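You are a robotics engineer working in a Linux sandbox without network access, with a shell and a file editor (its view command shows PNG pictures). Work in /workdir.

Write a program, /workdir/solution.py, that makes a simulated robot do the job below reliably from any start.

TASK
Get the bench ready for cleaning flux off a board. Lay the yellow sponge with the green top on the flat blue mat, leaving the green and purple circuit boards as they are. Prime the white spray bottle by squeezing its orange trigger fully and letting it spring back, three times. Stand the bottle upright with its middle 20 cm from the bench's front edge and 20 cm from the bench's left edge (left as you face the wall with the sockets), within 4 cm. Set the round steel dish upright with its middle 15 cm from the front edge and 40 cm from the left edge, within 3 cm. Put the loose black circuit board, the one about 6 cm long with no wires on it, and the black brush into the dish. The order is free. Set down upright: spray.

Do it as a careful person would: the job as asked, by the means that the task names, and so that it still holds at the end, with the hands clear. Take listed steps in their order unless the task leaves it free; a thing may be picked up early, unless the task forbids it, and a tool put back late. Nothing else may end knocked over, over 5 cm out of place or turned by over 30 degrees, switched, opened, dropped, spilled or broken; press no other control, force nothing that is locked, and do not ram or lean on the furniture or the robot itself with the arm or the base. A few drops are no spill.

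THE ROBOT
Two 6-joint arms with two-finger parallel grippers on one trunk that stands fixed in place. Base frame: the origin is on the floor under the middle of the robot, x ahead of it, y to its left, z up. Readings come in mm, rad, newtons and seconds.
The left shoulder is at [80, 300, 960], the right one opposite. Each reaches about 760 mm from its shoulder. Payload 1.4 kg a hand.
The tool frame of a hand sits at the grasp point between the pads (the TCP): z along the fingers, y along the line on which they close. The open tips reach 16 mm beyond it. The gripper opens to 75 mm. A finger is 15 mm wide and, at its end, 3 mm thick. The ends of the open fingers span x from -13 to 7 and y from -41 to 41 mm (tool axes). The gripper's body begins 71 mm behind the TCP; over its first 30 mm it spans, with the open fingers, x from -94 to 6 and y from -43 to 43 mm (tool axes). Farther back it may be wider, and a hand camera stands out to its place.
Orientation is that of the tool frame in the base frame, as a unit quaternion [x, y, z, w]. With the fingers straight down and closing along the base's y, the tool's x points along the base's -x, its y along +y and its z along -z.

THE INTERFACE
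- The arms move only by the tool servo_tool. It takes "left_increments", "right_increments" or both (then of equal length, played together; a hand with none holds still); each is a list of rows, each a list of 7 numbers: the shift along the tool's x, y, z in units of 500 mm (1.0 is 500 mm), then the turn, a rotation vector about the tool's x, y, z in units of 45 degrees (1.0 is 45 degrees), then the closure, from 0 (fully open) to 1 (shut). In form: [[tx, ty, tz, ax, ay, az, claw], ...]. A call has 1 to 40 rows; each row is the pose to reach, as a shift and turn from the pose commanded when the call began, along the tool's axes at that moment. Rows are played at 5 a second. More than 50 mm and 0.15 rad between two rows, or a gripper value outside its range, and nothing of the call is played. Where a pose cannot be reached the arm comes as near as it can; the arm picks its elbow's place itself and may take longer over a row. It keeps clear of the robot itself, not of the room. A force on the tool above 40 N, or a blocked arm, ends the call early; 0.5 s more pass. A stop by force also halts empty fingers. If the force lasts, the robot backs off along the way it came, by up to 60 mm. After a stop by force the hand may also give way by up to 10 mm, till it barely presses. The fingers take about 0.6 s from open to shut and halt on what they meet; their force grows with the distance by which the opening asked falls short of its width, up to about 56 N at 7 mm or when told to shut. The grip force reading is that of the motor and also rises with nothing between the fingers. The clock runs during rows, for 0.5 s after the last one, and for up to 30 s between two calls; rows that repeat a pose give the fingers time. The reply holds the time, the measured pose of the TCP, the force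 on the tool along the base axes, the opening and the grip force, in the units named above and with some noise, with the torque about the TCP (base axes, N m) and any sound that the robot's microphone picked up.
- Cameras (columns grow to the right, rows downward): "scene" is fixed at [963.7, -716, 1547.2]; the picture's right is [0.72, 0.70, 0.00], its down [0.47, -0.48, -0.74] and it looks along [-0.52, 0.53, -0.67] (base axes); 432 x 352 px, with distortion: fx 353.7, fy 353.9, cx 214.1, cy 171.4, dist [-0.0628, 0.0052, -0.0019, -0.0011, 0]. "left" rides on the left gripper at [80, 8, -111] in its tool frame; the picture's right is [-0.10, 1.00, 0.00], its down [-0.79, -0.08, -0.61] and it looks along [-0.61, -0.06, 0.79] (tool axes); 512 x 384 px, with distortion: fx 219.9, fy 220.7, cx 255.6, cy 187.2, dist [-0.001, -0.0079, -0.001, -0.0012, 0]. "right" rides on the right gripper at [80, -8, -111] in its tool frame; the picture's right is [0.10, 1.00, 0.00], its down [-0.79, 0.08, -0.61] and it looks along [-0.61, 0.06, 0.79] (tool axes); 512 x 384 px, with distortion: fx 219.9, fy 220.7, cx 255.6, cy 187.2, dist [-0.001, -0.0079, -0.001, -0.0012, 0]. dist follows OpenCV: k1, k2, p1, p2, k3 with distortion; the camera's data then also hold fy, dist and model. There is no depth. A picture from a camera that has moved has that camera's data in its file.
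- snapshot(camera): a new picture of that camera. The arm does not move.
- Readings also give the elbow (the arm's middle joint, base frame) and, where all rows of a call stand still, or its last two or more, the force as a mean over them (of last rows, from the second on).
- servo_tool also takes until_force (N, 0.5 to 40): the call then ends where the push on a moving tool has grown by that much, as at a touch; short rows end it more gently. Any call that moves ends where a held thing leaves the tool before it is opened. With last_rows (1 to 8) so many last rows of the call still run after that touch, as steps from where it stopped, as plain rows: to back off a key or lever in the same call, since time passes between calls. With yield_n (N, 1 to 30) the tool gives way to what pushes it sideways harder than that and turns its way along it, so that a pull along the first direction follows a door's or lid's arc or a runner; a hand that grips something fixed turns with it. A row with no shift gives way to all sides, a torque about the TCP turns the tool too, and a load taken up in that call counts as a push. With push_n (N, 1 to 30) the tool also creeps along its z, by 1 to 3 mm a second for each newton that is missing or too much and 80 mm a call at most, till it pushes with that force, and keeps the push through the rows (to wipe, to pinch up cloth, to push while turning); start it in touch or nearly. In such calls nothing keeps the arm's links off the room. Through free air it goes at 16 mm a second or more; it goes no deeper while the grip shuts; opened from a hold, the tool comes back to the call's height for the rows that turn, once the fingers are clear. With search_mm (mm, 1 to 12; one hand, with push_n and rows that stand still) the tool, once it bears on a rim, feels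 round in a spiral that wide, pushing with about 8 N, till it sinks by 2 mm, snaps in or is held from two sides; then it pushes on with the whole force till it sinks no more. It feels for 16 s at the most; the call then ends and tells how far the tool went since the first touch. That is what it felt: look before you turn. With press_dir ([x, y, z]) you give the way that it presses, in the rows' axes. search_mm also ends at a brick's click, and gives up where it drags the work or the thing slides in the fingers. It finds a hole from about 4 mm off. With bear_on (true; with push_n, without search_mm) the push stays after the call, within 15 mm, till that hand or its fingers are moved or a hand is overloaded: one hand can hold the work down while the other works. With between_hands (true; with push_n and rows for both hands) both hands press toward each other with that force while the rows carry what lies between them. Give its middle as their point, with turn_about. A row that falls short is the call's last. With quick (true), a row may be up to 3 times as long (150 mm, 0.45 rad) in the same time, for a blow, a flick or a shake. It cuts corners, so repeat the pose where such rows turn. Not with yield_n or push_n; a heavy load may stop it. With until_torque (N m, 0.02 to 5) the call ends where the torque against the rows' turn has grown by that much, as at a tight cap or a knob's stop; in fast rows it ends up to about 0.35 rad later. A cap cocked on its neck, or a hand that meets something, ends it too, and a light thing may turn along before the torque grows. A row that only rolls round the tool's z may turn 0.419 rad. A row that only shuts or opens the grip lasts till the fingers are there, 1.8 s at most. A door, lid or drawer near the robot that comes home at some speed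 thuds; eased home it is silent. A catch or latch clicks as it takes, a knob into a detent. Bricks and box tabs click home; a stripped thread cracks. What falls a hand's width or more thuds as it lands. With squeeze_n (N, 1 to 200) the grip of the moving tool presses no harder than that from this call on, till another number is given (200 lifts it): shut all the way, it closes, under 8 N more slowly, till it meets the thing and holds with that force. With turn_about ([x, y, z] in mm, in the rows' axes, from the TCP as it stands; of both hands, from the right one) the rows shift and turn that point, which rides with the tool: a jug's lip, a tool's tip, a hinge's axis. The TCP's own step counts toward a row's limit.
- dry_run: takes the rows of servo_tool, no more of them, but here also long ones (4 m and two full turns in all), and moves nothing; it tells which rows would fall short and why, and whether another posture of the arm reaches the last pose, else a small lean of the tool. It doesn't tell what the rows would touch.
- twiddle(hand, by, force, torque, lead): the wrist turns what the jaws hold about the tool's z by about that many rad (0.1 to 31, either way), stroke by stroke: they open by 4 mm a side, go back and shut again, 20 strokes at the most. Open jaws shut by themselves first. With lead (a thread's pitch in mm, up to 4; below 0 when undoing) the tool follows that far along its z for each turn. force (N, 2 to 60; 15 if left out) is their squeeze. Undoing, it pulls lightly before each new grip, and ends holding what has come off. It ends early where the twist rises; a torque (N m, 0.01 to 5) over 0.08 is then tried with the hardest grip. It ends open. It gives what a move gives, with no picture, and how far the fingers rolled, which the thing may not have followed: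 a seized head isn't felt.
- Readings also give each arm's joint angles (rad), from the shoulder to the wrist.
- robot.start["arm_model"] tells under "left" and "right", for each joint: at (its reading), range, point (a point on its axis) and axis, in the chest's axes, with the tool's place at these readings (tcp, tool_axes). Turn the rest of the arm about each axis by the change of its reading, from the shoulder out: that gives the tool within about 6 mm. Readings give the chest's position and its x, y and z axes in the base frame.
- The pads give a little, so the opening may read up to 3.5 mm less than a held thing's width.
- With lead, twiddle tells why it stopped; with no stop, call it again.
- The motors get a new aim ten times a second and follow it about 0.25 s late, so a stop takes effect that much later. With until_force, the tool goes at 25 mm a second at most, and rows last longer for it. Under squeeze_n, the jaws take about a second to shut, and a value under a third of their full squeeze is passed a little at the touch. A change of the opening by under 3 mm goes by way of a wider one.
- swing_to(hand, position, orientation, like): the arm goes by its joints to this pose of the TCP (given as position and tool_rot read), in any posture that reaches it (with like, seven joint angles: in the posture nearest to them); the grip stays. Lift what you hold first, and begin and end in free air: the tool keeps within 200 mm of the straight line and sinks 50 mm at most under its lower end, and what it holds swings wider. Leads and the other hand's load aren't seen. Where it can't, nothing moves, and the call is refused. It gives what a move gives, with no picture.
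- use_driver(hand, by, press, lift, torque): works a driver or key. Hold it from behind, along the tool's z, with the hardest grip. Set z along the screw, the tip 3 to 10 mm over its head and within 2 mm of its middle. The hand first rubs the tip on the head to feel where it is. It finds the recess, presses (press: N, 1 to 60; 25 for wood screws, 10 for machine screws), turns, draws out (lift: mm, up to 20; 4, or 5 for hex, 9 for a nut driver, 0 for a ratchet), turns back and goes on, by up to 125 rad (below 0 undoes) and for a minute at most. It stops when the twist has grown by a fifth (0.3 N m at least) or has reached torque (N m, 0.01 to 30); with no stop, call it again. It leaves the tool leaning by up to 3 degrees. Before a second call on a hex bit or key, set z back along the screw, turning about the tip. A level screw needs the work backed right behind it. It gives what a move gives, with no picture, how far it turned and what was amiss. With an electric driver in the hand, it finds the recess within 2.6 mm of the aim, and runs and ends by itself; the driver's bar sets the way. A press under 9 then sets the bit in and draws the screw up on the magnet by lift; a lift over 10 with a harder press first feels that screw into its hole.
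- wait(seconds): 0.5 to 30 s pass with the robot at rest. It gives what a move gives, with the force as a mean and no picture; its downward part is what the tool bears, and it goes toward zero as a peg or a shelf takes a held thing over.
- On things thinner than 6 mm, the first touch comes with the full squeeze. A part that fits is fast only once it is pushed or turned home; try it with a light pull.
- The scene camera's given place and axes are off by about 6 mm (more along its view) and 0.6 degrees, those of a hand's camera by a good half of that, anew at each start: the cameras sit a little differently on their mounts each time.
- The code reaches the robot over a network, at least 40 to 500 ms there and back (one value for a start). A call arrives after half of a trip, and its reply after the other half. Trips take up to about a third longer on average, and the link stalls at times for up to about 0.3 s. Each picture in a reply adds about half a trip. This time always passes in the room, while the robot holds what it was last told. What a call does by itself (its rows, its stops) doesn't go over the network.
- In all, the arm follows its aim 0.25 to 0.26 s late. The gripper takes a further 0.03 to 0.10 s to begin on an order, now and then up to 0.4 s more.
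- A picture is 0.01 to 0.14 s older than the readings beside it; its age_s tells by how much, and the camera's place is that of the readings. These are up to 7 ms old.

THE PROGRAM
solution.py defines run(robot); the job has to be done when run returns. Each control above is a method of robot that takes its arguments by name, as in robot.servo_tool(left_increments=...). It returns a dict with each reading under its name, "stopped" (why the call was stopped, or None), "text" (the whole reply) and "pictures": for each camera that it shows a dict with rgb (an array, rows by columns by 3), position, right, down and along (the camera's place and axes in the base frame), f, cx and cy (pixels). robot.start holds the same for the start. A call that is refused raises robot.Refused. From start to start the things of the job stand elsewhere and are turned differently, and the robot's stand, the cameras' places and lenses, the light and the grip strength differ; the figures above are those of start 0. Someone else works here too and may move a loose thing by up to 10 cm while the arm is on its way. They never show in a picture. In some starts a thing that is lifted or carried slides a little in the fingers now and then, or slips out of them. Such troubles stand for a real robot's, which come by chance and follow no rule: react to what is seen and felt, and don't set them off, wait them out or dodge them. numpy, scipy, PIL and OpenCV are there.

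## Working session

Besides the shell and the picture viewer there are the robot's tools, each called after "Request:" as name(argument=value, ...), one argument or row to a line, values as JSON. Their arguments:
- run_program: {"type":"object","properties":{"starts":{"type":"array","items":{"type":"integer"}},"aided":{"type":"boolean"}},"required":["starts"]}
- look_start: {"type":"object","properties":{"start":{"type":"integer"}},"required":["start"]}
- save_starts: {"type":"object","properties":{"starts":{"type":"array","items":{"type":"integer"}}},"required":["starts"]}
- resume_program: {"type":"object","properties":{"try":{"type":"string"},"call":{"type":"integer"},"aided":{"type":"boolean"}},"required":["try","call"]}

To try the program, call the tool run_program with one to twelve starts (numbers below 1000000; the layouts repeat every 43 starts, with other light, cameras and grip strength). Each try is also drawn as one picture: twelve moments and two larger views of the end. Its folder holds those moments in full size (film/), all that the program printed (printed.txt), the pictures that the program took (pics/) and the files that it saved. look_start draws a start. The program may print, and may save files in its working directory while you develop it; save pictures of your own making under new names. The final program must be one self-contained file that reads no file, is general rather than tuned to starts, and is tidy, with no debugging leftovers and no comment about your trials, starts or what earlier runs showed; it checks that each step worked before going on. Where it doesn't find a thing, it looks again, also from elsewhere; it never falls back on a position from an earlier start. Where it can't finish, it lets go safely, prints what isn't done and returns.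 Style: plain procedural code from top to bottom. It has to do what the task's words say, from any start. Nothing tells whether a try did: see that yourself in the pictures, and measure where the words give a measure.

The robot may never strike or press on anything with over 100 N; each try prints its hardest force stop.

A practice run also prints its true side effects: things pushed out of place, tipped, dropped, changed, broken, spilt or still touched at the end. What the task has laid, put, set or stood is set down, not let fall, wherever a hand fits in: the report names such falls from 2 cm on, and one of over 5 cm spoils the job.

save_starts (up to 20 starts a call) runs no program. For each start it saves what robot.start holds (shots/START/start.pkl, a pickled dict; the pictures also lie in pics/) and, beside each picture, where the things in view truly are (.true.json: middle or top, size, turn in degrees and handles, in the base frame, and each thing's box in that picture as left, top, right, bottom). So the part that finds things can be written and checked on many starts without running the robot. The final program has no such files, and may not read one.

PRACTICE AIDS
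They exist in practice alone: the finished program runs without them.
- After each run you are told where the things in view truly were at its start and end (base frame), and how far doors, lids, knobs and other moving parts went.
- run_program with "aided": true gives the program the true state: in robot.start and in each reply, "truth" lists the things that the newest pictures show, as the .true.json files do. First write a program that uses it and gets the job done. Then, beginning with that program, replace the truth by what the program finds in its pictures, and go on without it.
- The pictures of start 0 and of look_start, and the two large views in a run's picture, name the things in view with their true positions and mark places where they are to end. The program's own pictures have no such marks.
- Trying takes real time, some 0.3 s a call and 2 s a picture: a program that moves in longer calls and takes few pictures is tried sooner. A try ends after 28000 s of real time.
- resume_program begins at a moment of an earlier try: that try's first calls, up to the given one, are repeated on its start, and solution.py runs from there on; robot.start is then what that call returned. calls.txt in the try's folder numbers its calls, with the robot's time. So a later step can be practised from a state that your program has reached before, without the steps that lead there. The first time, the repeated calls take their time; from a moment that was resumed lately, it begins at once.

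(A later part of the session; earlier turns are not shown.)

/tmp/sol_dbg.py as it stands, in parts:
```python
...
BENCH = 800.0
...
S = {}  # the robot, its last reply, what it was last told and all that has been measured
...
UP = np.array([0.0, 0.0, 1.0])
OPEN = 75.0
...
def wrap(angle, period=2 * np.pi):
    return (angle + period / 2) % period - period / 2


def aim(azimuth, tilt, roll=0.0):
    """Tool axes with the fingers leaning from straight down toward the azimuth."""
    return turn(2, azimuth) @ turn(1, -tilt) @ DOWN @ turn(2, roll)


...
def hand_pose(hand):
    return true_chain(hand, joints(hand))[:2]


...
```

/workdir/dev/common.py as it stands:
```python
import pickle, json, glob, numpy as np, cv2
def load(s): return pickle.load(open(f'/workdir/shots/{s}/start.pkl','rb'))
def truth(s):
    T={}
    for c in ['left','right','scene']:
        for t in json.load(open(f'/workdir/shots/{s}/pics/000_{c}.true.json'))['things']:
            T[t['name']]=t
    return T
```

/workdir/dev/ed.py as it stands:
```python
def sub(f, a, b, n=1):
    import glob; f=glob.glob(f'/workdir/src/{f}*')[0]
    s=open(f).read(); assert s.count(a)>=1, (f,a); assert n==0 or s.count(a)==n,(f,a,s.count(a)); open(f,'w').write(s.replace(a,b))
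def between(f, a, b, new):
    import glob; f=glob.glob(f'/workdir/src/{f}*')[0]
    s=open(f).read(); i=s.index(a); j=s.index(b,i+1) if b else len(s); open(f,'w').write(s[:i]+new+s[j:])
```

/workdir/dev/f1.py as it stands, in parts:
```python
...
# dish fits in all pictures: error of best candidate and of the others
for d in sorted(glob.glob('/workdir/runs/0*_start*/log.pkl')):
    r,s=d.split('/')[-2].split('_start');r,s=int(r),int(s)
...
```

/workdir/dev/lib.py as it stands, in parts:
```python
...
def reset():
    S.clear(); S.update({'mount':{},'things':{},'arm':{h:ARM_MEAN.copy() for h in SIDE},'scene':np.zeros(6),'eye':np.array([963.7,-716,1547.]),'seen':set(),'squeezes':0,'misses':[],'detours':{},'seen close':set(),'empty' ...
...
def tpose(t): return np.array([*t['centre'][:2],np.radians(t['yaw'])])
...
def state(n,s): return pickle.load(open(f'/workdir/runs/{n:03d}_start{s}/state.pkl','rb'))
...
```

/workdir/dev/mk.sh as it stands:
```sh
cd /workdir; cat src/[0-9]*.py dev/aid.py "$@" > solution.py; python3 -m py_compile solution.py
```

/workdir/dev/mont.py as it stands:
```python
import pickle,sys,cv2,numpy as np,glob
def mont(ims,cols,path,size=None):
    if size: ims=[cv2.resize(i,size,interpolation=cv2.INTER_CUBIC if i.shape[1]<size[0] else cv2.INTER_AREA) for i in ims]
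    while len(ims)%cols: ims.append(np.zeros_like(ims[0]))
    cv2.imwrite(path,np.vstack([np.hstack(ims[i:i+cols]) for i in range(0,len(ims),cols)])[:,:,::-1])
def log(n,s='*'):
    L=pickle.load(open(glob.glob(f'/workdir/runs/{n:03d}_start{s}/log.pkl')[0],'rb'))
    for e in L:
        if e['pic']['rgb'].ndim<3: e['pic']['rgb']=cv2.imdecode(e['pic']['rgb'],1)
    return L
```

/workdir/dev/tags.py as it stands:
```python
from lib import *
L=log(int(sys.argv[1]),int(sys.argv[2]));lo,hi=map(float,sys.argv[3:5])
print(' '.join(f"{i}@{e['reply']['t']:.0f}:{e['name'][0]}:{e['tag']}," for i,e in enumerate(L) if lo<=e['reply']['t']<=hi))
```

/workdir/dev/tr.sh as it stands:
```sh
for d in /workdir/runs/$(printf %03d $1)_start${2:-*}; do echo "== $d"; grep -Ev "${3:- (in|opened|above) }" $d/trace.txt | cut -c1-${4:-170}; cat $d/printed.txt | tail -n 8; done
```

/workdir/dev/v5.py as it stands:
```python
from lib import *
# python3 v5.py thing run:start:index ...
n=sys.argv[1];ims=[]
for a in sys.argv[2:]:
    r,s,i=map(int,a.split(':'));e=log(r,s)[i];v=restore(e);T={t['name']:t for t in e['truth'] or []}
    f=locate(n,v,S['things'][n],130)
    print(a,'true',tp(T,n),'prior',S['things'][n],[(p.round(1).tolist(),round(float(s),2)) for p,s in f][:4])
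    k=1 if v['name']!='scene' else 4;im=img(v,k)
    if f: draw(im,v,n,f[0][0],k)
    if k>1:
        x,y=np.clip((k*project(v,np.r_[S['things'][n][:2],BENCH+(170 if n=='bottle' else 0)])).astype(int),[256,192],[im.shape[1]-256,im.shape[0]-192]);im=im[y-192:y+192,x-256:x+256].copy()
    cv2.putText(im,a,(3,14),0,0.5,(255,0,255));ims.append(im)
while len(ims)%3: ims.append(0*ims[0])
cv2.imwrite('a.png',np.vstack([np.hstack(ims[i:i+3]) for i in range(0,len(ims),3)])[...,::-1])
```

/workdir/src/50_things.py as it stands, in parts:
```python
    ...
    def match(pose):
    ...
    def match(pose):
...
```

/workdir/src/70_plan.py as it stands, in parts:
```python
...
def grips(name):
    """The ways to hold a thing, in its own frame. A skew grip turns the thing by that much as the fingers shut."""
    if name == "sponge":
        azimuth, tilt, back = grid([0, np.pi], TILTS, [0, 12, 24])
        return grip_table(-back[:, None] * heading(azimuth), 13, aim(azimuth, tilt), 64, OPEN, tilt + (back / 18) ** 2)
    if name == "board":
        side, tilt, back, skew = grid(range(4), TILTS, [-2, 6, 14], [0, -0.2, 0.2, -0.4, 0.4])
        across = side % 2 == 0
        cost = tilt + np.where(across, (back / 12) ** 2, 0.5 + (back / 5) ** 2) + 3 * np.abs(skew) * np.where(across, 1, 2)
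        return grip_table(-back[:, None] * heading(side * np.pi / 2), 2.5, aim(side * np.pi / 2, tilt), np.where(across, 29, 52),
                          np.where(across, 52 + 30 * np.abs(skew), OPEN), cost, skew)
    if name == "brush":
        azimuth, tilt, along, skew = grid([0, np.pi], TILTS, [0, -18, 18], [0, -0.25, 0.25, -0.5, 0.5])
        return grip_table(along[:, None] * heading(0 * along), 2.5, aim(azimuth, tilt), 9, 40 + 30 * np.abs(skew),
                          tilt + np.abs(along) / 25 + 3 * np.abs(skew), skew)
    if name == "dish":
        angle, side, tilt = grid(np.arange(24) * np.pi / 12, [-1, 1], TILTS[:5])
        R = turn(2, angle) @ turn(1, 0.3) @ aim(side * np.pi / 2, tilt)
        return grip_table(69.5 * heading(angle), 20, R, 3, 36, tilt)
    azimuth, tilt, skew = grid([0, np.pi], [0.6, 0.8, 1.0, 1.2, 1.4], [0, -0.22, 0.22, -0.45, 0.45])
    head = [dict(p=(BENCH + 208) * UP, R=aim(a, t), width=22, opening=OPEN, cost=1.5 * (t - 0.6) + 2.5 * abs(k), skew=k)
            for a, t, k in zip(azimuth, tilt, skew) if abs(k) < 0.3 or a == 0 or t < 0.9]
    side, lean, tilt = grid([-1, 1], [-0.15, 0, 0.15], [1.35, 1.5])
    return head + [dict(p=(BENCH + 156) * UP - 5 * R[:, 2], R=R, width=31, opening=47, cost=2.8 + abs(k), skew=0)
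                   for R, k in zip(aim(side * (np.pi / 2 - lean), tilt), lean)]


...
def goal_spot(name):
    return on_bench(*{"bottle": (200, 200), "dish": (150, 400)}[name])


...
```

```bash
cd /workdir/dev; cat > t.py <<'E'
from lib import *
import re
for r in (21,22):
  for d in sorted(glob.glob(f'/workdir/runs/0{r}_start*/state.pkl')):
    s=int(d.split('/')[-2].split('_start')[1]);st=state(r,s);L=log(r,s)
    T={}
    for e in L: T.update({t['name']:t for t in e['truth'] or []})
    reset();S.update(st)
    B=T['bench left corner']['top'] if 'bench left corner' in T else None
    if B is None: continue
    mat=tpose(T['blue heat-proof board'])
    dish=np.array(T['parts dish']['centre'][:2]);g=np.array([B[0]-20,B[1]-170])
    print(r,s,'bench',(S['bench']-[B[0]-170,B[1]+230,0])*[1,1,100],'mat',(S['mat']-mat)[:2],'goal est',goal_spot('dish')[:2]-g,'dish est err',S['things']['dish'][:2]-dish,'dish off',dish-g, 'est off', S['things']['dish'][:2]-goal_spot('dish')[:2])
E
python3 t.py
```

```text
21 1 bench [-2.29  0.22 -0.  ] mat [-1.08 -1.6 ] goal est [-2.29  0.22] dish est err [-4.83  1.65] dish off [ 2. 10.] est off [-0.53 11.43]
21 15 bench [4.16 0.82 0.32] mat [6.77 1.22] goal est [5.45 1.3 ] dish est err [4.85 3.32] dish off [-3.  3.] est off [-3.6   5.02]
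21 16 bench [-2.79  3.27  0.12] mat [-1.8   3.89] goal est [-2.29  3.46] dish est err [-5.83  4.49] dish off [-3.  8.] est off [-6.54  9.03]
21 22 bench [-6.6   5.55  0.95] mat [-2.61  6.04] goal est [-2.83  6.98] dish est err [-3.84 -1.34] dish off [-5. 11.] est off [-6.01  2.68]
21 26 bench [-2.19  4.4  -0.06] mat [-0.7   2.33] goal est [-2.41  4.31] dish est err [ 14.52 -17.55] dish off [-10.   0.] est off [  6.93 -21.87]
21 3 bench [-0.09  1.22  0.21] mat [1.86 2.32] goal est [0.77 1.54] dish est err [-1.61  3.23] dish off [-1.  6.] est off [-3.37  7.68]
21 4 bench [10.74  0.6  -0.1 ] mat [10.53 -0.59] goal est [10.34  0.45] dish est err [ 9.36 -0.  ] dish off [6. 7.] est off [5.02 6.55]
21 5 bench [-3.35  4.54  0.13] mat [-1.12  4.12] goal est [-2.83  4.73] dish est err [-2.66  4.64] dish off [-5.  6.] est off [-4.82  5.91]
21 6 bench [ 8.5  -2.51 -0.06] mat [ 9.19 -4.39] goal est [ 8.26 -2.6 ] dish est err [  6.96 -10.25] dish off [-1. 11.] est off [-2.3   3.35]
21 67 bench [-6.14 -2.45  0.75] mat [-3.88 -0.42] goal est [-3.14 -1.32] dish est err [ 0.38 -5.17] dish off [ 0. 10.] est off [3.53 6.14]
21 68 bench [ 4.73  2.93 -0.21] mat [4.89 0.77] goal est [3.89 2.62] dish est err [0.91 3.06] dish off [2. 9.] est off [-0.98  9.44]
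21 9 bench [-3.5   5.03  0.42] mat [-0.59  4.19] goal est [-1.81  5.67] dish est err [ 3.29 -0.06] dish off [ 0. 12.] est off [5.1  6.27]
22 14 bench [-6.18  4.54  0.07] mat [-5.04  3.89] goal est [-5.92  4.64] dish est err [-3.07  2.44] dish off [3. 7.] est off [5.84 4.8 ]
22 17 bench [-0.74  2.3   0.19] mat [0.84 3.24] goal est [0.01 2.59] dish est err [1.31 2.52] dish off [2. 5.] est off [3.3  4.94]
22 18 bench [6.52 3.3  0.41] mat [8.52 2.23] goal est [8.16 3.92] dish est err [9.86 3.9 ] dish off [-4.  5.] est off [-2.31  4.98]
22 19 bench [ 6.04  2.36 -0.17] mat [ 6.65 -0.41] goal est [5.38 2.11] dish est err [ 6.78 -1.04] dish off [ 3. 14.] est off [ 4.4  10.85]
22 20 bench [-1.36  0.97  0.21] mat [0.12 0.68] goal est [-0.51  1.29] dish est err [-0.28  0.74] dish off [4. 6.] est off [4.24 5.45]
22 21 bench [8.6  3.1  0.08] mat [8.68 2.67] goal est [8.93 3.22] dish est err [10.41  2.77] dish off [4. 4.] est off [5.48 3.55]
22 23 bench [-1.17 -0.18  0.34] mat [1.91 0.51] goal est [0.2  0.33] dish est err [1.91 2.61] dish off [ 0. 10.] est off [ 1.72 12.28]
22 25 bench [-1.23  2.76 -0.21] mat [-1.47 -0.28] goal est [-2.08  2.44] dish est err [-1.58 -1.06] dish off [ 2. 11.] est off [2.5 7.5]
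22 27 bench [ 6.5   3.91 -0.21] mat [6.36 1.69] goal est [5.65 3.59] dish est err [7.01 0.72] dish off [3. 7.] est off [4.36 4.13]
22 28 bench [1.5  4.47 0.36] mat [3.32 3.4 ] goal est [2.95 5.02] dish est err [3.1  4.91] dish off [ 4. 10.] est off [4.15 9.89]
22 29 bench [ 0.58 -0.29  0.07] mat [ 1.64 -0.79] goal est [ 0.87 -0.19] dish est err [ 4.68 -1.45] dish off [2. 8.] est off [5.8  6.74]
22 7 bench [1.68 4.19 0.19] mat [3.27 2.94] goal est [2.45 4.48] dish est err [1.55 2.81] dish off [4. 9.] est off [3.1  7.33]
```

```bash
cd /workdir/dev; cat > an.sh <<'E'
# anomalies of a run
for d in /workdir/runs/$(printf %03d $1)_start*; do
echo "== ${d##*start}: $(grep -E ' (move|prime) ' $d/trace.txt | awk '{printf "%s ", ($2=="move")?$3:"prime"}')| strokes $(grep -c ' trigger .*\[20' $d/trace.txt)/$(grep -c ' trigger ' $d/trace.txt)"
grep -E 'stopped|not seen|blocked|no room|carried False|grip False|confirm|search|slow| mat ' $d/trace.txt | cut -c1-110
python3 - $d <<'P'
import sys,re,numpy as np
for l in open(sys.argv[1]+'/trace.txt'):
    m=re.match(r'\d+ (hover \w+|fit|dish) \[(.*?)\]',l)
    if m and np.hypot(*np.array(m.group(2).split(),float)[:2])>12: print(l.strip()[:100])
P
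done
E
sh an.sh 22
```

```text
== 14: sponge bottle prime dish board brush | strokes 3/3
== 17: sponge bottle prime dish board brush | strokes 3/3
== 18: sponge bottle prime dish board brush | strokes 3/3
== 19: sponge bottle prime dish board brush | strokes 3/3
== 20: sponge bottle prime dish board brush | strokes 3/3
== 21: sponge bottle bottle prime dish board brush | strokes 3/3
221 not seen bottle
233 confirm bottle
== 23: sponge bottle prime dish board brush | strokes 3/3
== 25: bottle bottle sponge bottle prime dish board brush | strokes 3/3
147 not seen bottle
158 confirm bottle
== 27: sponge bottle prime dish board brush | strokes 3/3
== 28: sponge bottle prime dish board board brush | strokes 3/3
411 blocked [-3.  -0.8 -7.7]
== 29: sponge bottle prime dish board brush | strokes 3/3
== 7: sponge bottle prime dish board brush | strokes 3/3
```

```bash
cd /workdir/dev; sh tr.sh 22 21 ' (seg|above|settled|half|open) ' 200 | sed -n 10,45p; sh tr.sh 22 25 ' (seg|above|settled|half|open) ' 200 | sed -n 3,25p;  sh tr.sh 22 28 ' (seg|above|settled|half|open) ' 200 | grep -A8 'move board'; python3 tags.py 22 21 190 260;  python3 tags.py 22 25 120 190
```

```text
161   lifted [-1.5 -1.3 -4. ] [ 0.5 -0.7 -2.1]
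178 carried True 57.70 [-0.4  0.9 -1. ]
188 down [-0.6 -2.1  2.9] [-5.3  1.4  1.4]
189 opened [-0.9 -0.8  0.6] [-3.6  0.8  1.9]
201 check bottle [ 6. -5.] z912 t0 | dish [6. 3.] z821 t0 | board [ 5. -2.] z806 t0 | brush [6. 2.] z805 t7 | sponge [11.  4.] z820 tNone
201 move bottle left [432.8 329.5  -0.1] [480.3 218.    5.2] 0.99 0.60 22 33.00
221 fit [-2.2 -0.6 -0. ] 0.30826533
221 not seen bottle
233 check bottle [12.  3.] z912 t0 | dish [6. 3.] z821 t0 | board [ 5. -2.] z806 t0 | brush [6. 3.] z805 t7 | sponge [11.  4.] z820 tNone
233 confirm bottle
247 move bottle left [435.4 341.2   5.9] [480.3 218.    5.2] 1.56 1.00 22 33.00
272 fit [-0.  0. -0.] 0.8616853
278 fit [1.4 1.4 0. ] 0.8523493
286 grip True 24.00 52.80 [ 0.8 -0.2 -0.8]
288   borne [1.4 0.5 0. ] [-0.7  0.1 -5.3]
290   lifted [-0.6  0.8 -0.6] [-0.1  0.  -7.6]
296 carried True 23.80 [-0.2  0.5 -0.1]
302 down [ 7.3 -3.9 12.4] [4.8 2.3 0.7]
306 opened [ 1.  -2.2  1.9] [-0.5 -1.   1. ]
316 check bottle [ 9. -5.] z912 t0 | dish [6. 3.] z821 t0 | board [ 5. -2.] z806 t0 | brush [6. 3.] z805 t7 | sponge [11.  4.] z820 tNone
316 prime left 1.50
337 fit [ 2.9 -0.   0. ] 0.9183528
345 fit [ 0.5 -0.8  0. ] 0.89308363
357 trigger 50.90 30.20 [20.] [ 0.5  2.5 -2.3]
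361 centre [-0.6 -2.9 -0.3] 0.12 0.92
364 centre [-0.3 -1.3 -0.9] 0.15 0.92
368 trigger 52.10 30.60 [20.] [0.  2.1 0.1]
371 centre [ 1.7  0.1 -3.9] 0.24 0.93
375 trigger 52.30 30.70 [20.] [0.1 1.2 0.4]
378 centre [ 3.8  0.3 -4.9] 0.31 0.95
385 centre [0.3 1.9 1. ] 0.05 0.91
399 check bottle [ 6. -5.] z912 t0 | dish [6. 2.] z821 t0 | board [ 5. -2.] z806 t0 | brush [6. 2.] z805 t7 | sponge [11.  4.] z820 tNone
399 move dish left [376.4 -74.5   0.1] [438.9   3.2   0. ] 0.01 0.30 3 30.00
417 hover dish [ 3.7 -2.3  0. ]
419 hover dish [ 1.3 -0.   0. ]
426 grip True 2.80 53.40 [ 1.1 -3.6  1.7]
113 calibration left 438 0.28 0.89
113 calibration right 443 0.25 0.74
113 check bottle [1. 5.] z912 t0 | dish [-5. -3.] z821 t0 | board [-5.  4.] z806 t0 | brush [-9. -6.] z805 t7 | sponge [-2. -0.] z816 tNone
113 move bottle left [436.7 263.9  12.4] [418.6 332.6   0. ] 3.37 0.60 22 33.00
147 fit [ 2.5  2.2 -0. ] 0.16040854
147 not seen bottle
158 check bottle [ 1. -2.] z912 t0 | dish [-5. -3.] z821 t0 | board [-5.  5.] z806 t0 | brush [-9. -6.] z805 t7 | sponge [-2.  1.] z816 tNone
158 confirm bottle
169 move bottle left [433.3 258.6   6.2] [418.6 332.6   0. ] 4.19 0.60 22 33.00
197 fit [-0.8 -0.4  0. ] 0.71851903
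200 fit [ 0.9 -1.3  0. ] 0.67359734
206 grip True 23.90 51.50 [ 0.5 -0.7 -0.4]
208   borne [ 0.8 -1.   0.5] [ 1.9  0.7 -2.5]
210   lifted [ 0.4  0.  -0.3] [-4.3  1.1 -8.3]
212 carried True 23.90 [ 0.1  1.  -0.5]
216 down [1.5 1.3 1.5] [ 3.5 -0.1 -2.4]
220 opened [0.3 0.9 0.2] [ 0.2  0.6 -0.6]
230 check bottle [4. 2.] z912 t0 | dish [-5. -3.] z821 t0 | board [-5.  4.] z806 t0 | brush [-9. -6.] z805 t7 | sponge [-2.  0.] z816 tNone
230 move sponge left [451.9 152.2   2.4] [653.8 191.8   3.3] 4.56 0.70 64 29.00
246 hover sponge [ 2.4 -1.3  0. ]
248 hover sponge [-1.2 -0.3  0. ]
254 grip True 58.60 2.20 [-0.6  0.2 -1.2]
255   lifted [ 0.   0.6 -1.2] [ 0.9 -0.4 -2.3]
391 move board right [ 572.5 -267.6    0.5] [473.7 -12.1   0.5] 0.40 0.20 29 58.00
402 hover board [-0.7 -5.2 -0. ]
411 blocked [-3.  -0.8 -7.7]
419 check bottle [1. 5.] z912 t0 | dish [5. 1.] z821 t0 | board [3. 0.] z806 t0 | brush [1. 3.] z805 t7 | sponge [6. 1.] z820 tNone
419 move board right [ 571.8 -272.8    0.5] [504.7 -65.8   0.5] 0.58 0.55 29 58.00
430 hover board [-0.1 -0.1 -0. ]
434 hover board [-0.3  0.1  0. ]
443 grip True 28.30 26.60 [-0.7 -0.7 -1. ]
444   lifted [-0.   0.1 -2.3] [-0.2 -0.3 -1.7]
449 carried True 28.30 [-1.  -0.2 -2.5]
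449 dish [-3.7  4.3  0. ]
454 down [1.  0.3 3.1] [-0.2 -0.3  3.2]
456 opened [0.9 0.3 2.6] [-1.1 -1.6  3.2]
25@194:l:left sponge, 26@201:s:review, 27@210:l:search, 28@221:l:hover 0.6 bottle, 29@233:s:review, 30@247:r:search,
22@132:l:search, 23@137:l:search, 24@147:l:hover 0.6 bottle, 25@158:s:review, 26@169:r:search, 27@186:l:search, 28@190:l:search,
```

```bash
cd /workdir/dev; python3 v5.py bottle 22:21:27 22:21:28 22:21:32 22:25:22 22:25:23 22:25:24
```

```text
22:21:27 true [426.6  334.42   5.93] prior [432.78 329.54  -0.13] [([438.3, 337.0, 6.0], 0.91), ([438.3, 337.0, 6.0], 0.91), ([437.2, 336.2, -0.3], 0.91), ([437.2, 336.2, -0.3], 0.91)]
22:21:28 true [426.6  334.42   5.93] prior [438.32 336.99   5.97] []
22:21:32 true [426.6  334.42   5.93] prior [436.87 336.61  -0.29] [([439.9, 335.0, -0.3], 0.88), ([439.9, 335.0, -0.3], 0.88), ([439.2, 335.6, 5.9], 0.87), ([439.2, 335.6, 5.9], 0.87)]
22:25:22 true [436.05 259.05   6.18] prior [436.69 263.92  12.44] []
22:25:23 true [436.05 259.05   6.18] prior [436.69 263.92  12.44] [([437.5, 257.0, 6.2], 0.89), ([437.5, 257.0, 6.2], 0.89), ([437.7, 256.3, -0.0], 0.89), ([437.7, 256.3, -0.0], 0.89)]
22:25:24 true [436.05 259.05   6.18] prior [437.54 256.95   6.25] []
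```

View /workdir/dev/a.png

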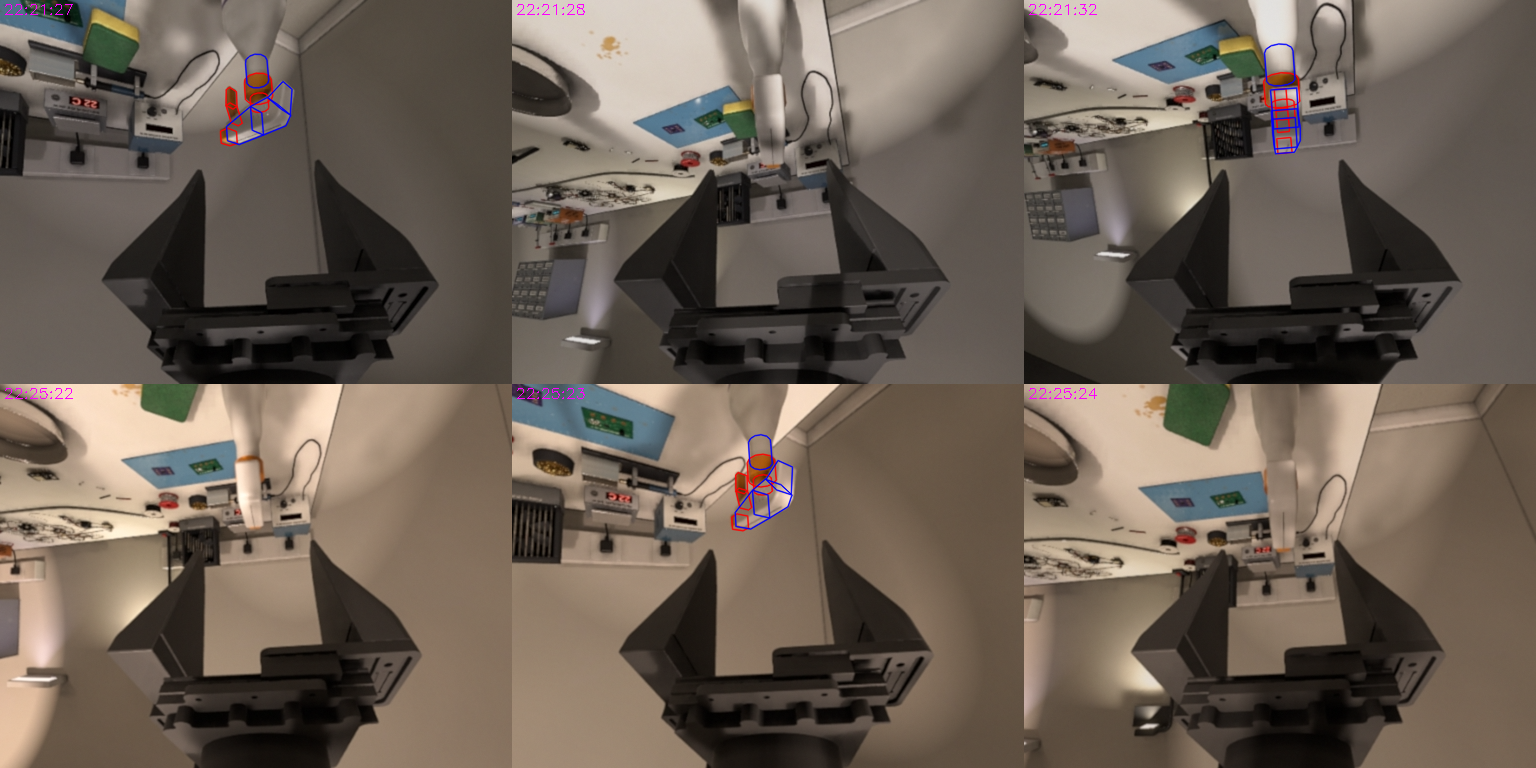

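```bash
cd /workdir/dev; cat > f3.py <<'E'
from lib import *
import collections
res=collections.defaultdict(list)
for d in sorted(glob.glob('/workdir/runs/0*_start*/log.pkl')):
    r,s=d.split('/')[-2].split('_start');r,s=int(r),int(s)
    if r not in map(int,sys.argv[1:]): continue
    L=log(r,s);E=[e for e in L if 'hover' in str(e['tag']) and 'bottle' in e['tag']]
    F=[float(l.split()[-1]) for l in open(d.replace('log.pkl','trace.txt')) if ' fit ' in l]
    if len(E)!=len(F): print(r,s,len(E),len(F));continue
    for e,f in zip(E,F):
        reset();S.update(e['state']);S['reply']=e['reply']
        R=hand_pose(e['name'])[1];az=wrap(np.arctan2(R[1,2],R[0,2])-S['things']['bottle'][2])
        res[(round(abs(az)/0.22)*22, round(float(np.arccos(-R[2,2]))/0.2)*2, e['tag'][6:9])].append(round(f*100))
for k in sorted(res): print(k,sorted(res[k]))
E
python3 f3.py 13 14 16 17 21 22
```

```text
(0, 6, '0 b') [67, 77]
(0, 6, '0.6') [16, 31, 72, 81]
(0, 8, '0 b') [72, 73, 74, 80, 84]
(0, 8, '0.6') [51, 59, 63, 66, 81]
(0, 10, '0 b') [85, 86, 90]
(0, 10, '0.6') [86, 86, 87]
(0, 12, '0 b') [91, 92, 93]
(0, 12, '0.6') [90, 91, 92]
(0, 14, '0 b') [91, 92, 94]
(0, 14, '0.6') [90, 92, 92]
(22, 8, '0 b') [94]
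(22, 8, '0.6') [91]
(22, 10, '0 b') [94]
(22, 10, '0.6') [93]
(22, 12, '0 b') [92]
(22, 12, '0.6') [92]
(22, 14, '0 b') [94, 94]
(22, 14, '0.6') [94, 96]
(44, 8, '0 b') [93]
(44, 8, '0.6') [91]
(44, 10, '0 b') [93]
(44, 10, '0.6') [95]
(44, 14, '0 b') [95]
(44, 14, '0.6') [93]
(132, 14, '0 b') [94, 94]
(132, 14, '0.6') [92, 94]
(154, 14, '0 b') [82, 84, 85, 86, 87, 87, 87, 88, 89, 89, 90, 90, 90, 90, 91, 91, 92, 92, 92, 92, 93, 93, 93, 93, 93, 93, 93, 93, 93, 94, 94]
(154, 14, '0.6') [0, 0, 76, 78, 78, 81, 86, 86, 87, 87, 88, 88, 88, 88, 89, 89, 90, 90, 91, 91, 91, 92, 92, 92, 93, 93, 93, 93, 93, 93, 93, 94, 94, 94, 94, 94]
(154, 16, '0 b') [83, 86, 88, 88, 89, 90, 90, 91, 91, 91, 93, 93, 94, 94, 94]
(154, 16, '0.6') [87, 88, 90, 90, 91, 92, 92, 93, 93, 94, 94, 94]
(176, 14, '0 b') [87, 89]
(176, 14, '0.6') [92]
(176, 16, '0 b') [88]
(176, 16, '0.6') [89, 90]
(264, 8, '0 b') [89, 91, 92, 92, 94]
(264, 8, '0.6') [89, 92, 92, 92, 94]
(286, 8, '0 b') [94]
(286, 8, '0.6') [94]
(286, 14, '0 b') [97]
(286, 14, '0.6') [97]
(308, 6, '0 b') [88, 90, 93, 93, 96]
(308, 6, '0.6') [88, 89, 89, 92, 93]
(308, 8, '0 b') [91, 91, 94, 94, 94, 94, 94, 95, 96]
(308, 8, '0.6') [92, 92, 93, 93, 93, 95, 95, 95, 96]
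(308, 10, '0 b') [96]
(308, 10, '0.6') [95]
(308, 12, '0 b') [95, 96, 96]
(308, 12, '0.6') [94, 95, 96]
(308, 14, '0 b') [95, 95]
(308, 14, '0.6') [94, 95]
```

```bash
cd /workdir/dev; cat > t.py <<'E'
from ed import *
sub('70', '''    head = [dict(p=(BENCH + 208) * UP, R=aim(a, t), width=22, opening=OPEN, cost=1.5 * (t - 0.6) + 2.5 * abs(k), skew=k)
            for a, t, k in zip(azimuth, tilt, skew) if abs(k) < 0.3 or a == 0 or t < 0.9]
''', '''    blind = (azimuth == 0) * np.maximum(1 - tilt, 0)  # from high up behind it, the head hides its orange parts
    head = [dict(p=(BENCH + 208) * UP, R=aim(a, t), width=22, opening=OPEN, cost=1.5 * (t - 0.6) + 2.5 * abs(k) + 4 * b, skew=k)
            for a, t, k, b in zip(azimuth, tilt, skew, blind) if abs(k) < 0.3 or a == 0 or t < 0.9]
''')
E
python3 t.py; sh mk.sh; python3 -c "print([(s,s%43) for s in (100,111,131,150,177,193,223,235,269,283,310,327)])"
```

```text
[(100, 14), (111, 25), (131, 2), (150, 21), (177, 5), (193, 21), (223, 8), (235, 20), (269, 11), (283, 25), (310, 9), (327, 26)]
```

Request:
run_program(
  starts=[100,111,131,150,177,193,223,235,269,283,310,327],
  aided=true,
)

```text
start 100: the program ran to its end; ended at 500 s after 239 calls; force stops 0; side effects: none; picture: runs/023_start100/film.png
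truly, at the start (base frame, mm): sponge middle [361.0, 132.0, 816.0]; blue heat-proof board middle [675.0, 80.0, 802.0], turned -90.0 degrees; flux remover spray middle [437.0, 303.0, 912.0], turned -91.0 degrees; flux remover spray trigger middle [437.0, 334.0, 980.0], turned to -0.0 degrees (shut 0.0, open 20.0); bench left corner top [500.0, 170.0, 800.0], turned -90.0 degrees; parts dish middle [412.0, -134.0, 821.0], turned -129.0 degrees; spare controller board middle [579.0, -154.0, 806.0], turned 119.0 degrees; flux brush middle [512.0, -404.0, 805.0], turned 88.0 degrees
truly, at the end (base frame, mm): sponge middle [648.0, 190.0, 820.0]; blue heat-proof board middle [675.0, 80.0, 802.0], turned -90.0 degrees; flux remover spray middle [519.0, 216.0, 912.0], turned -51.0 degrees; flux remover spray trigger middle [499.0, 240.0, 980.0], turned to -0.0 degrees (shut 0.0, open 20.0); bench left corner top [500.0, 170.0, 800.0], turned -90.0 degrees; parts dish middle [486.0, 8.0, 821.0], turned -123.0 degrees; spare controller board middle [496.0, -18.0, 820.0], turned -161.0 degrees; flux brush middle [487.0, 9.0, 838.0], turned 20.0 degrees
truly, parts that move: flux remover spray trigger turns from 0 (shut) to 20 (open) degrees: -0 at the start, -0 to 20 on the way, -0 at the end; station heat dial turns from -80 (shut) to 80 (open) degrees: -80 at the start, -80 to -80 on the way, -80 at the end
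All done.

start 111: the program ran to its end; ended at 529 s after 252 calls; force stops 0; side effects: none; picture: runs/023_start111/film.png
truly, at the start (base frame, mm): sponge middle [454.0, 152.0, 816.0]; blue heat-proof board middle [675.0, 80.0, 802.0], turned -90.0 degrees; flux remover spray middle [445.0, 258.0, 912.0], turned 174.0 degrees; flux remover spray trigger middle [476.0, 255.0, 980.0], turned to -0.0 degrees (shut 0.0, open 20.0); bench left corner top [500.0, 170.0, 800.0], turned -90.0 degrees; parts dish middle [457.0, -128.0, 821.0], turned -78.0 degrees; spare controller board middle [606.0, -256.0, 806.0], turned 78.0 degrees; flux brush middle [569.0, -416.0, 805.0], turned 81.0 degrees; black shrink sleeve middle [745.0, -220.0, 802.0], turned 10.0 degrees; red shrink sleeve middle [770.0, -180.0, 802.0], turned -25.0 degrees; green power board middle [675.0, 120.0, 809.0], turned -84.0 degrees; purple pasted board middle [665.0, 15.0, 806.0], turned -98.0 degrees
truly, at the end (base frame, mm): sponge middle [654.0, 188.0, 820.0]; blue heat-proof board middle [675.0, 80.0, 802.0], turned -90.0 degrees; flux remover spray middle [527.0, 207.0, 912.0], turned 113.0 degrees; flux remover spray trigger middle [539.0, 178.0, 980.0], turned to -0.0 degrees (shut 0.0, open 20.0); bench left corner top [500.0, 170.0, 800.0], turned -90.0 degrees; parts dish middle [486.0, 10.0, 821.0], turned -73.0 degrees; spare controller board middle [462.0, 25.0, 820.0], turned 60.0 degrees; flux brush middle [488.0, 9.0, 838.0], turned -121.0 degrees
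truly, parts that move: flux remover spray trigger turns from 0 (shut) to 20 (open) degrees: -0 at the start, -0 to 20 on the way, -0 at the end; station heat dial turns from -80 (shut) to 80 (open) degrees: -80 at the start, -80 to -80 on the way, -80 at the end; station power key slides from 0 (shut) to 2 (open) mm: -0 at the start, -0 to -0 on the way, -0 at the end
All done.

start 131: the program ran to its end; ended at 491 s after 227 calls; force stops 0; side effects: none; picture: runs/023_start131/film.png
truly, at the start (base frame, mm): sponge middle [525.0, 63.0, 816.0]; blue heat-proof board middle [675.0, -20.0, 802.0], turned -90.0 degrees; flux remover spray middle [425.0, 209.0, 912.0], turned -1.0 degrees; flux remover spray trigger middle [394.0, 210.0, 980.0], turned to -0.0 degrees (shut 0.0, open 20.0); bench left corner top [500.0, 70.0, 800.0], turned -90.0 degrees; parts dish middle [459.0, -210.0, 821.0], turned 130.0 degrees; spare controller board middle [633.0, -193.0, 806.0], turned -21.0 degrees; flux brush middle [498.0, -402.0, 805.0], turned 15.0 degrees; purple pasted board middle [665.0, -85.0, 806.0], turned -98.0 degrees
truly, at the end (base frame, mm): sponge middle [651.0, 88.0, 820.0]; blue heat-proof board middle [675.0, -20.0, 802.0], turned -90.0 degrees; flux remover spray middle [520.0, 99.0, 912.0], turned 10.0 degrees; flux remover spray trigger middle [490.0, 94.0, 980.0], turned to -0.0 degrees (shut 0.0, open 20.0); bench left corner top [500.0, 70.0, 800.0], turned -90.0 degrees; parts dish middle [469.0, -98.0, 821.0], turned 132.0 degrees; spare controller board middle [460.0, -68.0, 820.0], turned 20.0 degrees; flux brush middle [470.0, -97.0, 838.0], turned 20.0 degrees
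truly, parts that move: flux remover spray trigger turns from 0 (shut) to 20 (open) degrees: -0 at the start, -0 to 20 on the way, -0 at the end; station heat dial turns from -80 (shut) to 80 (open) degrees: -80 at the start, -80 to -80 on the way, -80 at the end; station power key slides from 0 (shut) to 2 (open) mm: -0 at the start, -0 to -0 on the way, -0 at the end
All done.

start 150: the program ran to its end; ended at 471 s after 231 calls; force stops 0; side effects: none; picture: runs/023_start150/film.png
truly, at the start (base frame, mm): sponge middle [463.0, 115.0, 816.0]; blue heat-proof board middle [625.0, 80.0, 802.0], turned -90.0 degrees; flux remover spray middle [436.0, 331.0, 912.0], turned 160.0 degrees; flux remover spray trigger middle [465.0, 321.0, 980.0], turned to -0.0 degrees (shut 0.0, open 20.0); bench left corner top [450.0, 170.0, 800.0], turned -90.0 degrees; parts dish middle [370.0, -77.0, 821.0], turned 147.0 degrees; spare controller board middle [555.0, -261.0, 806.0], turned 7.0 degrees; flux brush middle [515.0, -440.0, 805.0], turned -93.0 degrees; purple pasted board middle [615.0, 15.0, 806.0], turned -98.0 degrees
truly, at the end (base frame, mm): sponge middle [602.0, 191.0, 820.0]; blue heat-proof board middle [625.0, 80.0, 802.0], turned -90.0 degrees; flux remover spray middle [477.0, 209.0, 912.0], turned 106.0 degrees; flux remover spray trigger middle [486.0, 179.0, 980.0], turned to -0.0 degrees (shut 0.0, open 20.0); parts dish middle [437.0, 5.0, 821.0], turned 145.0 degrees; spare controller board middle [461.0, -16.0, 820.0], turned 39.0 degrees; flux brush middle [437.0, 6.0, 837.0], turned 40.0 degrees
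truly, parts that move: flux remover spray trigger turns from 0 (shut) to 20 (open) degrees: -0 at the start, -0 to 20 on the way, -0 at the end; station heat dial turns from -80 (shut) to 80 (open) degrees: -80 at the start, -80 to -80 on the way, -80 at the end; station power key slides from 0 (shut) to 2 (open) mm: -0 at the start, -0 to -0 on the way, -0 at the end
All done.

start 177: the program ran to its end; ended at 494 s after 238 calls; force stops 0; side effects: none; picture: runs/023_start177/film.png
truly, at the start (base frame, mm): sponge middle [544.0, 121.0, 816.0]; blue heat-proof board middle [725.0, 80.0, 802.0], turned -90.0 degrees; flux remover spray middle [623.0, 321.0, 912.0], turned -111.0 degrees; flux remover spray trigger middle [634.0, 350.0, 980.0], turned to -0.0 degrees (shut 0.0, open 20.0); parts dish middle [432.0, -316.0, 821.0], turned 91.0 degrees; spare controller board middle [584.0, -117.0, 806.0], turned 81.0 degrees; flux brush middle [576.0, -426.0, 805.0], turned 73.0 degrees
truly, at the end (base frame, mm): sponge middle [706.0, 195.0, 820.0]; blue heat-proof board middle [725.0, 80.0, 802.0], turned -90.0 degrees; flux remover spray middle [576.0, 204.0, 912.0], turned -126.0 degrees; flux remover spray trigger middle [595.0, 229.0, 980.0], turned to -0.0 degrees (shut 0.0, open 20.0); bench left corner top [550.0, 170.0, 800.0], turned -90.0 degrees; parts dish middle [526.0, 6.0, 821.0], turned 102.0 degrees; spare controller board middle [510.0, 35.0, 820.0], turned 39.0 degrees; flux brush middle [534.0, 19.0, 834.0], turned 40.0 degrees
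truly, parts that move: flux remover spray trigger turns from 0 (shut) to 20 (open) degrees: -0 at the start, -0 to 20 on the way, -0 at the end; station heat dial turns from -80 (shut) to 80 (open) degrees: -80 at the start, -80 to -80 on the way, -80 at the end; station power key slides from 0 (shut) to 2 (open) mm: -0 at the start, -0 to -0 on the way, -0 at the end
All done.

start 193: the program ran to its end; ended at 452 s after 222 calls; force stops 0; side effects: none; picture: runs/023_start193/film.png
truly, at the start (base frame, mm): sponge middle [463.0, 115.0, 816.0]; blue heat-proof board middle [625.0, 80.0, 802.0], turned -90.0 degrees; flux remover spray middle [436.0, 331.0, 912.0], turned 160.0 degrees; flux remover spray trigger middle [465.0, 321.0, 980.0], turned to -0.0 degrees (shut 0.0, open 20.0); bench left corner top [450.0, 170.0, 800.0], turned -90.0 degrees; parts dish middle [370.0, -77.0, 821.0], turned 147.0 degrees; spare controller board middle [555.0, -261.0, 806.0], turned 7.0 degrees; flux brush middle [515.0, -440.0, 805.0], turned -93.0 degrees; black shrink sleeve middle [695.0, -220.0, 802.0], turned 10.0 degrees; red shrink sleeve middle [720.0, -180.0, 802.0], turned -25.0 degrees; purple pasted board middle [615.0, 15.0, 806.0], turned -98.0 degrees; solder reel middle [750.0, -61.0, 814.0], turned -90.0 degrees; black wire spool middle [800.0, -135.0, 814.0], turned -65.0 degrees
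truly, at the end (base frame, mm): sponge middle [605.0, 190.0, 820.0]; blue heat-proof board middle [625.0, 80.0, 802.0], turned -90.0 degrees; flux remover spray middle [475.0, 209.0, 912.0], turned 113.0 degrees; flux remover spray trigger middle [487.0, 180.0, 980.0], turned to -0.0 degrees (shut 0.0, open 20.0); parts dish middle [436.0, 5.0, 821.0], turned 150.0 degrees; spare controller board middle [420.0, 32.0, 820.0], turned 41.0 degrees; flux brush middle [436.0, 6.0, 838.0], turned 29.0 degrees
truly, parts that move: flux remover spray trigger turns from 0 (shut) to 20 (open) degrees: -0 at the start, -0 to 20 on the way, -0 at the end; station power key slides from 0 (shut) to 2 (open) mm: -0 at the start, -0 to -0 on the way, -0 at the end; station heat dial turns from -80 (shut) to 80 (open) degrees: -80 at the start, -80 to -80 on the way, -80 at the end
All done.

start 223: the program ran to its end; ended at 434 s after 216 calls; force stops 0; side effects: none; picture: runs/023_start223/film.png
truly, at the start (base frame, mm): sponge middle [502.0, 27.0, 816.0]; blue heat-proof board middle [675.0, 30.0, 802.0], turned -90.0 degrees; flux remover spray middle [506.0, 223.0, 912.0], turned -147.0 degrees; flux remover spray trigger middle [532.0, 239.0, 980.0], turned to -0.0 degrees (shut 0.0, open 20.0); bench left corner top [500.0, 120.0, 800.0], turned -90.0 degrees; parts dish middle [462.0, -153.0, 821.0], turned 164.0 degrees; spare controller board middle [573.0, -311.0, 806.0], turned 23.0 degrees; flux brush middle [401.0, -469.0, 805.0], turned 35.0 degrees
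truly, at the end (base frame, mm): sponge middle [651.0, 143.0, 820.0]; blue heat-proof board middle [675.0, 30.0, 802.0], turned -90.0 degrees; flux remover spray middle [523.0, 145.0, 912.0], turned -143.0 degrees; flux remover spray trigger middle [548.0, 164.0, 980.0], turned to -0.0 degrees (shut 0.0, open 20.0); bench left corner top [500.0, 120.0, 800.0], turned -90.0 degrees; parts dish middle [482.0, -39.0, 821.0], turned 173.0 degrees; spare controller board middle [501.0, -63.0, 820.0], turned 30.0 degrees; flux brush middle [482.0, -38.0, 838.0], turned 40.0 degrees
truly, parts that move: flux remover spray trigger turns from 0 (shut) to 20 (open) degrees: -0 at the start, -0 to 20 on the way, -0 at the end; station heat dial turns from -80 (shut) to 80 (open) degrees: -80 at the start, -80 to -80 on the way, -80 at the end; station power key slides from 0 (shut) to 2 (open) mm: -0 at the start, -0 to -0 on the way, -0 at the end
All done.

start 235: the program ran to its end; ended at 488 s after 225 calls; force stops 0; side effects: none; picture: runs/023_start235/film.png
truly, at the start (base frame, mm): sponge middle [310.0, 76.0, 816.0]; blue heat-proof board middle [625.0, 80.0, 802.0], turned -90.0 degrees; flux remover spray middle [472.0, 348.0, 912.0], turned -62.0 degrees; flux remover spray trigger middle [458.0, 376.0, 980.0], turned to -0.0 degrees (shut 0.0, open 20.0); bench left corner top [450.0, 170.0, 800.0], turned -90.0 degrees; parts dish middle [415.0, -97.0, 821.0], turned -5.0 degrees; spare controller board middle [545.0, -117.0, 806.0], turned -79.0 degrees; flux brush middle [356.0, -261.0, 805.0], turned -50.0 degrees; green power board middle [625.0, 120.0, 809.0], turned -84.0 degrees; purple pasted board middle [615.0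, 15.0, 806.0], turned -98.0 degrees
truly, at the end (base frame, mm): sponge middle [603.0, 190.0, 820.0]; blue heat-proof board middle [625.0, 80.0, 802.0], turned -90.0 degrees; flux remover spray middle [472.0, 215.0, 912.0], turned -63.0 degrees; flux remover spray trigger middle [457.0, 242.0, 980.0], turned to -0.0 degrees (shut 0.0, open 20.0); parts dish middle [435.0, 9.0, 821.0], turned 1.0 degrees; spare controller board middle [459.0, -19.0, 820.0], turned -140.0 degrees; flux brush middle [436.0, 9.0, 837.0], turned 29.0 degrees
truly, parts that move: flux remover spray trigger turns from 0 (shut) to 20 (open) degrees: -0 at the start, -0 to 20 on the way, -0 at the end; station heat dial turns from -80 (shut) to 80 (open) degrees: -80 at the start, -80 to -80 on the way, -80 at the end; station power key slides from 0 (shut) to 2 (open) mm: -0 at the start, -0 to -0 on the way, -0 at the end
All done.

start 269: the program ran to its end; ended at 585 s after 261 calls; force stops 0; side effects: none; picture: runs/023_start269/film.png
truly, at the start (base frame, mm): sponge middle [400.0, 87.0, 816.0]; blue heat-proof board middle [675.0, 30.0, 802.0], turned -90.0 degrees; flux remover spray middle [555.0, 255.0, 912.0], turned -88.0 degrees; flux remover spray trigger middle [554.0, 286.0, 980.0], turned to -0.0 degrees (shut 0.0, open 20.0); bench left corner top [500.0, 120.0, 800.0], turned -90.0 degrees; parts dish middle [414.0, -254.0, 821.0], turned 153.0 degrees; spare controller board middle [599.0, -323.0, 806.0], turned -154.0 degrees; flux brush middle [476.0, -427.0, 805.0], turned -155.0 degrees
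truly, at the end (base frame, mm): sponge middle [654.0, 136.0, 820.0]; blue heat-proof board middle [675.0, 30.0, 802.0], turned -90.0 degrees; flux remover spray middle [520.0, 144.0, 912.0], turned -113.0 degrees; flux remover spray trigger middle [532.0, 173.0, 980.0], turned to -0.0 degrees (shut 0.0, open 20.0); parts dish middle [477.0, -44.0, 821.0], turned 162.0 degrees; spare controller board middle [494.0, -68.0, 820.0], turned -150.0 degrees; flux brush middle [476.0, -43.0, 837.0], turned -150.0 degrees
truly, parts that move: flux remover spray trigger turns from 0 (shut) to 20 (open) degrees: -0 at the start, -0 to 20 on the way, -0 at the end; station heat dial turns from -80 (shut) to 80 (open) degrees: -80 at the start, -80 to -80 on the way, -80 at the end; station power key slides from 0 (shut) to 2 (open) mm: -0 at the start, -0 to -0 on the way, -0 at the end
All done.

start 283: the program ran to its end; ended at 616 s after 271 calls; force stops 0; side effects: none; picture: runs/023_start283/film.png
truly, at the start (base frame, mm): sponge middle [454.0, 152.0, 816.0]; blue heat-proof board middle [675.0, 80.0, 802.0], turned -90.0 degrees; flux remover spray middle [445.0, 258.0, 912.0], turned 174.0 degrees; flux remover spray trigger middle [476.0, 255.0, 980.0], turned to -0.0 degrees (shut 0.0, open 20.0); bench left corner top [500.0, 170.0, 800.0], turned -90.0 degrees; parts dish middle [457.0, -128.0, 821.0], turned -78.0 degrees; spare controller board middle [606.0, -256.0, 806.0], turned 78.0 degrees; flux brush middle [569.0, -416.0, 805.0], turned 81.0 degrees; M3 screw middle [665.0, -214.0, 803.0], turned -160.0 degrees; red shrink sleeve middle [770.0, -180.0, 802.0], turned -25.0 degrees; purple pasted board middle [665.0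, 15.0, 806.0], turned -98.0 degrees
truly, at the end (base frame, mm): sponge middle [654.0, 190.0, 820.0]; blue heat-proof board middle [675.0, 80.0, 802.0], turned -90.0 degrees; flux remover spray middle [522.0, 214.0, 912.0], turned 106.0 degrees; flux remover spray trigger middle [531.0, 185.0, 980.0], turned to -0.0 degrees (shut 0.0, open 20.0); bench left corner top [500.0, 170.0, 800.0], turned -90.0 degrees; parts dish middle [483.0, 10.0, 821.0], turned -66.0 degrees; spare controller board middle [457.0, 26.0, 820.0], turned 62.0 degrees; flux brush middle [482.0, 10.0, 838.0], turned -130.0 degrees
truly, parts that move: flux remover spray trigger turns from 0 (shut) to 20 (open) degrees: -0 at the start, -0 to 20 on the way, -0 at the end; station heat dial turns from -80 (shut) to 80 (open) degrees: -80 at the start, -80 to -80 on the way, -80 at the end; station power key slides from 0 (shut) to 2 (open) mm: -0 at the start, -0 to -0 on the way, -0 at the end
All done.

start 310: the program ran to its end; ended at 447 s after 221 calls; force stops 0; side effects: none; picture: runs/023_start310/film.png
truly, at the start (base frame, mm): sponge middle [461.0, -27.0, 816.0]; blue heat-proof board middle [675.0, 30.0, 802.0], turned -90.0 degrees; flux remover spray middle [385.0, 211.0, 912.0], turned 15.0 degrees; flux remover spray trigger middle [355.0, 203.0, 980.0], turned to -0.0 degrees (shut 0.0, open 20.0); bench left corner top [500.0, 120.0, 800.0], turned -90.0 degrees; parts dish middle [435.0, -262.0, 821.0], turned -160.0 degrees; spare controller board middle [577.0, -264.0, 806.0], turned 92.0 degrees; flux brush middle [507.0, -518.0, 805.0], turned 16.0 degrees
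truly, at the end (base frame, mm): sponge middle [648.0, 139.0, 820.0]; blue heat-proof board middle [675.0, 30.0, 802.0], turned -90.0 degrees; flux remover spray middle [519.0, 164.0, 912.0], turned -69.0 degrees; flux remover spray trigger middle [508.0, 192.0, 980.0], turned to -0.0 degrees (shut 0.0, open 20.0); bench left corner top [500.0, 120.0, 800.0], turned -90.0 degrees; parts dish middle [480.0, -39.0, 821.0], turned -147.0 degrees; spare controller board middle [462.0, -14.0, 820.0], turned 40.0 degrees; flux brush middle [492.0, -23.0, 834.0], turned 34.0 degrees
truly, parts that move: flux remover spray trigger turns from 0 (shut) to 20 (open) degrees: -0 at the start, -0 to 20 on the way, -0 at the end; station heat dial turns from -80 (shut) to 80 (open) degrees: -80 at the start, -80 to -80 on the way, -80 at the end; station power key slides from 0 (shut) to 2 (open) mm: -0 at the start, -0 to -0 on the way, -0 at the end; fume fan power key slides from 0 (shut) to 2 (open) mm: -0 at the start, -0 to -0 on the way, -0 at the end
All done.

start 327: the program ran to its end; ended at 564 s after 253 calls; force stops 0; side effects: none; picture: runs/023_start327/film.png
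truly, at the start (base frame, mm): sponge middle [519.0, 33.0, 816.0]; blue heat-proof board middle [675.0, 30.0, 802.0], turned -90.0 degrees; flux remover spray middle [552.0, 276.0, 912.0], turned -3.0 degrees; flux remover spray trigger middle [521.0, 278.0, 980.0], turned to -0.0 degrees (shut 0.0, open 20.0); bench left corner top [500.0, 120.0, 800.0], turned -90.0 degrees; parts dish middle [428.0, -168.0, 821.0], turned -57.0 degrees; spare controller board middle [576.0, -379.0, 806.0], turned 72.0 degrees; flux brush middle [442.0, -394.0, 805.0], turned 73.0 degrees
truly, at the end (base frame, mm): sponge middle [698.0, -87.0, 820.0]; blue heat-proof board middle [675.0, 30.0, 802.0], turned -90.0 degrees; flux remover spray middle [518.0, 144.0, 912.0], turned 39.0 degrees; flux remover spray trigger middle [495.0, 125.0, 980.0], turned to -0.0 degrees (shut 0.0, open 20.0); bench left corner top [500.0, 120.0, 800.0], turned -90.0 degrees; parts dish middle [486.0, -43.0, 821.0], turned -59.0 degrees; spare controller board middle [503.0, -71.0, 820.0], turned 30.0 degrees; flux brush middle [486.0, -42.0, 838.0], turned 30.0 degrees
truly, parts that move: flux remover spray trigger turns from 0 (shut) to 20 (open) degrees: -0 at the start, -0 to 20 on the way, -0 at the end; fume fan power key slides from 0 (shut) to 2 (open) mm: -0 at the start, -0 to -0 on the way, -0 at the end; station heat dial turns from -80 (shut) to 80 (open) degrees: -80 at the start, -80 to -80 on the way, -80 at the end
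All done.
```

```bash
cd /workdir/dev; sh an.sh 23
```

```text
== 100: sponge bottle prime dish board brush | strokes 3/3
== 111: bottle sponge bottle prime dish board brush | strokes 3/3
== 131: sponge bottle prime dish board brush | strokes 3/3
== 150: sponge bottle prime dish board brush | strokes 3/3
== 177: sponge bottle prime dish board brush | strokes 3/3
== 193: sponge bottle prime dish board brush | strokes 3/3
== 223: sponge bottle prime dish board brush | strokes 3/3
== 235: sponge bottle prime dish board brush | strokes 3/3
== 269: sponge bottle bottle prime dish board brush | strokes 3/3
== 283: bottle bottle sponge bottle prime dish board brush | strokes 3/3
150 stopped: stopped in row 7 (left hand): the held thing left the tool; the commanded pose is now the measure
150 carried False 0.00 [0. 0. 0.]
== 310: sponge bottle prime dish board brush | strokes 3/3
== 327: dish sponge bottle prime dish board brush | strokes 3/3
```

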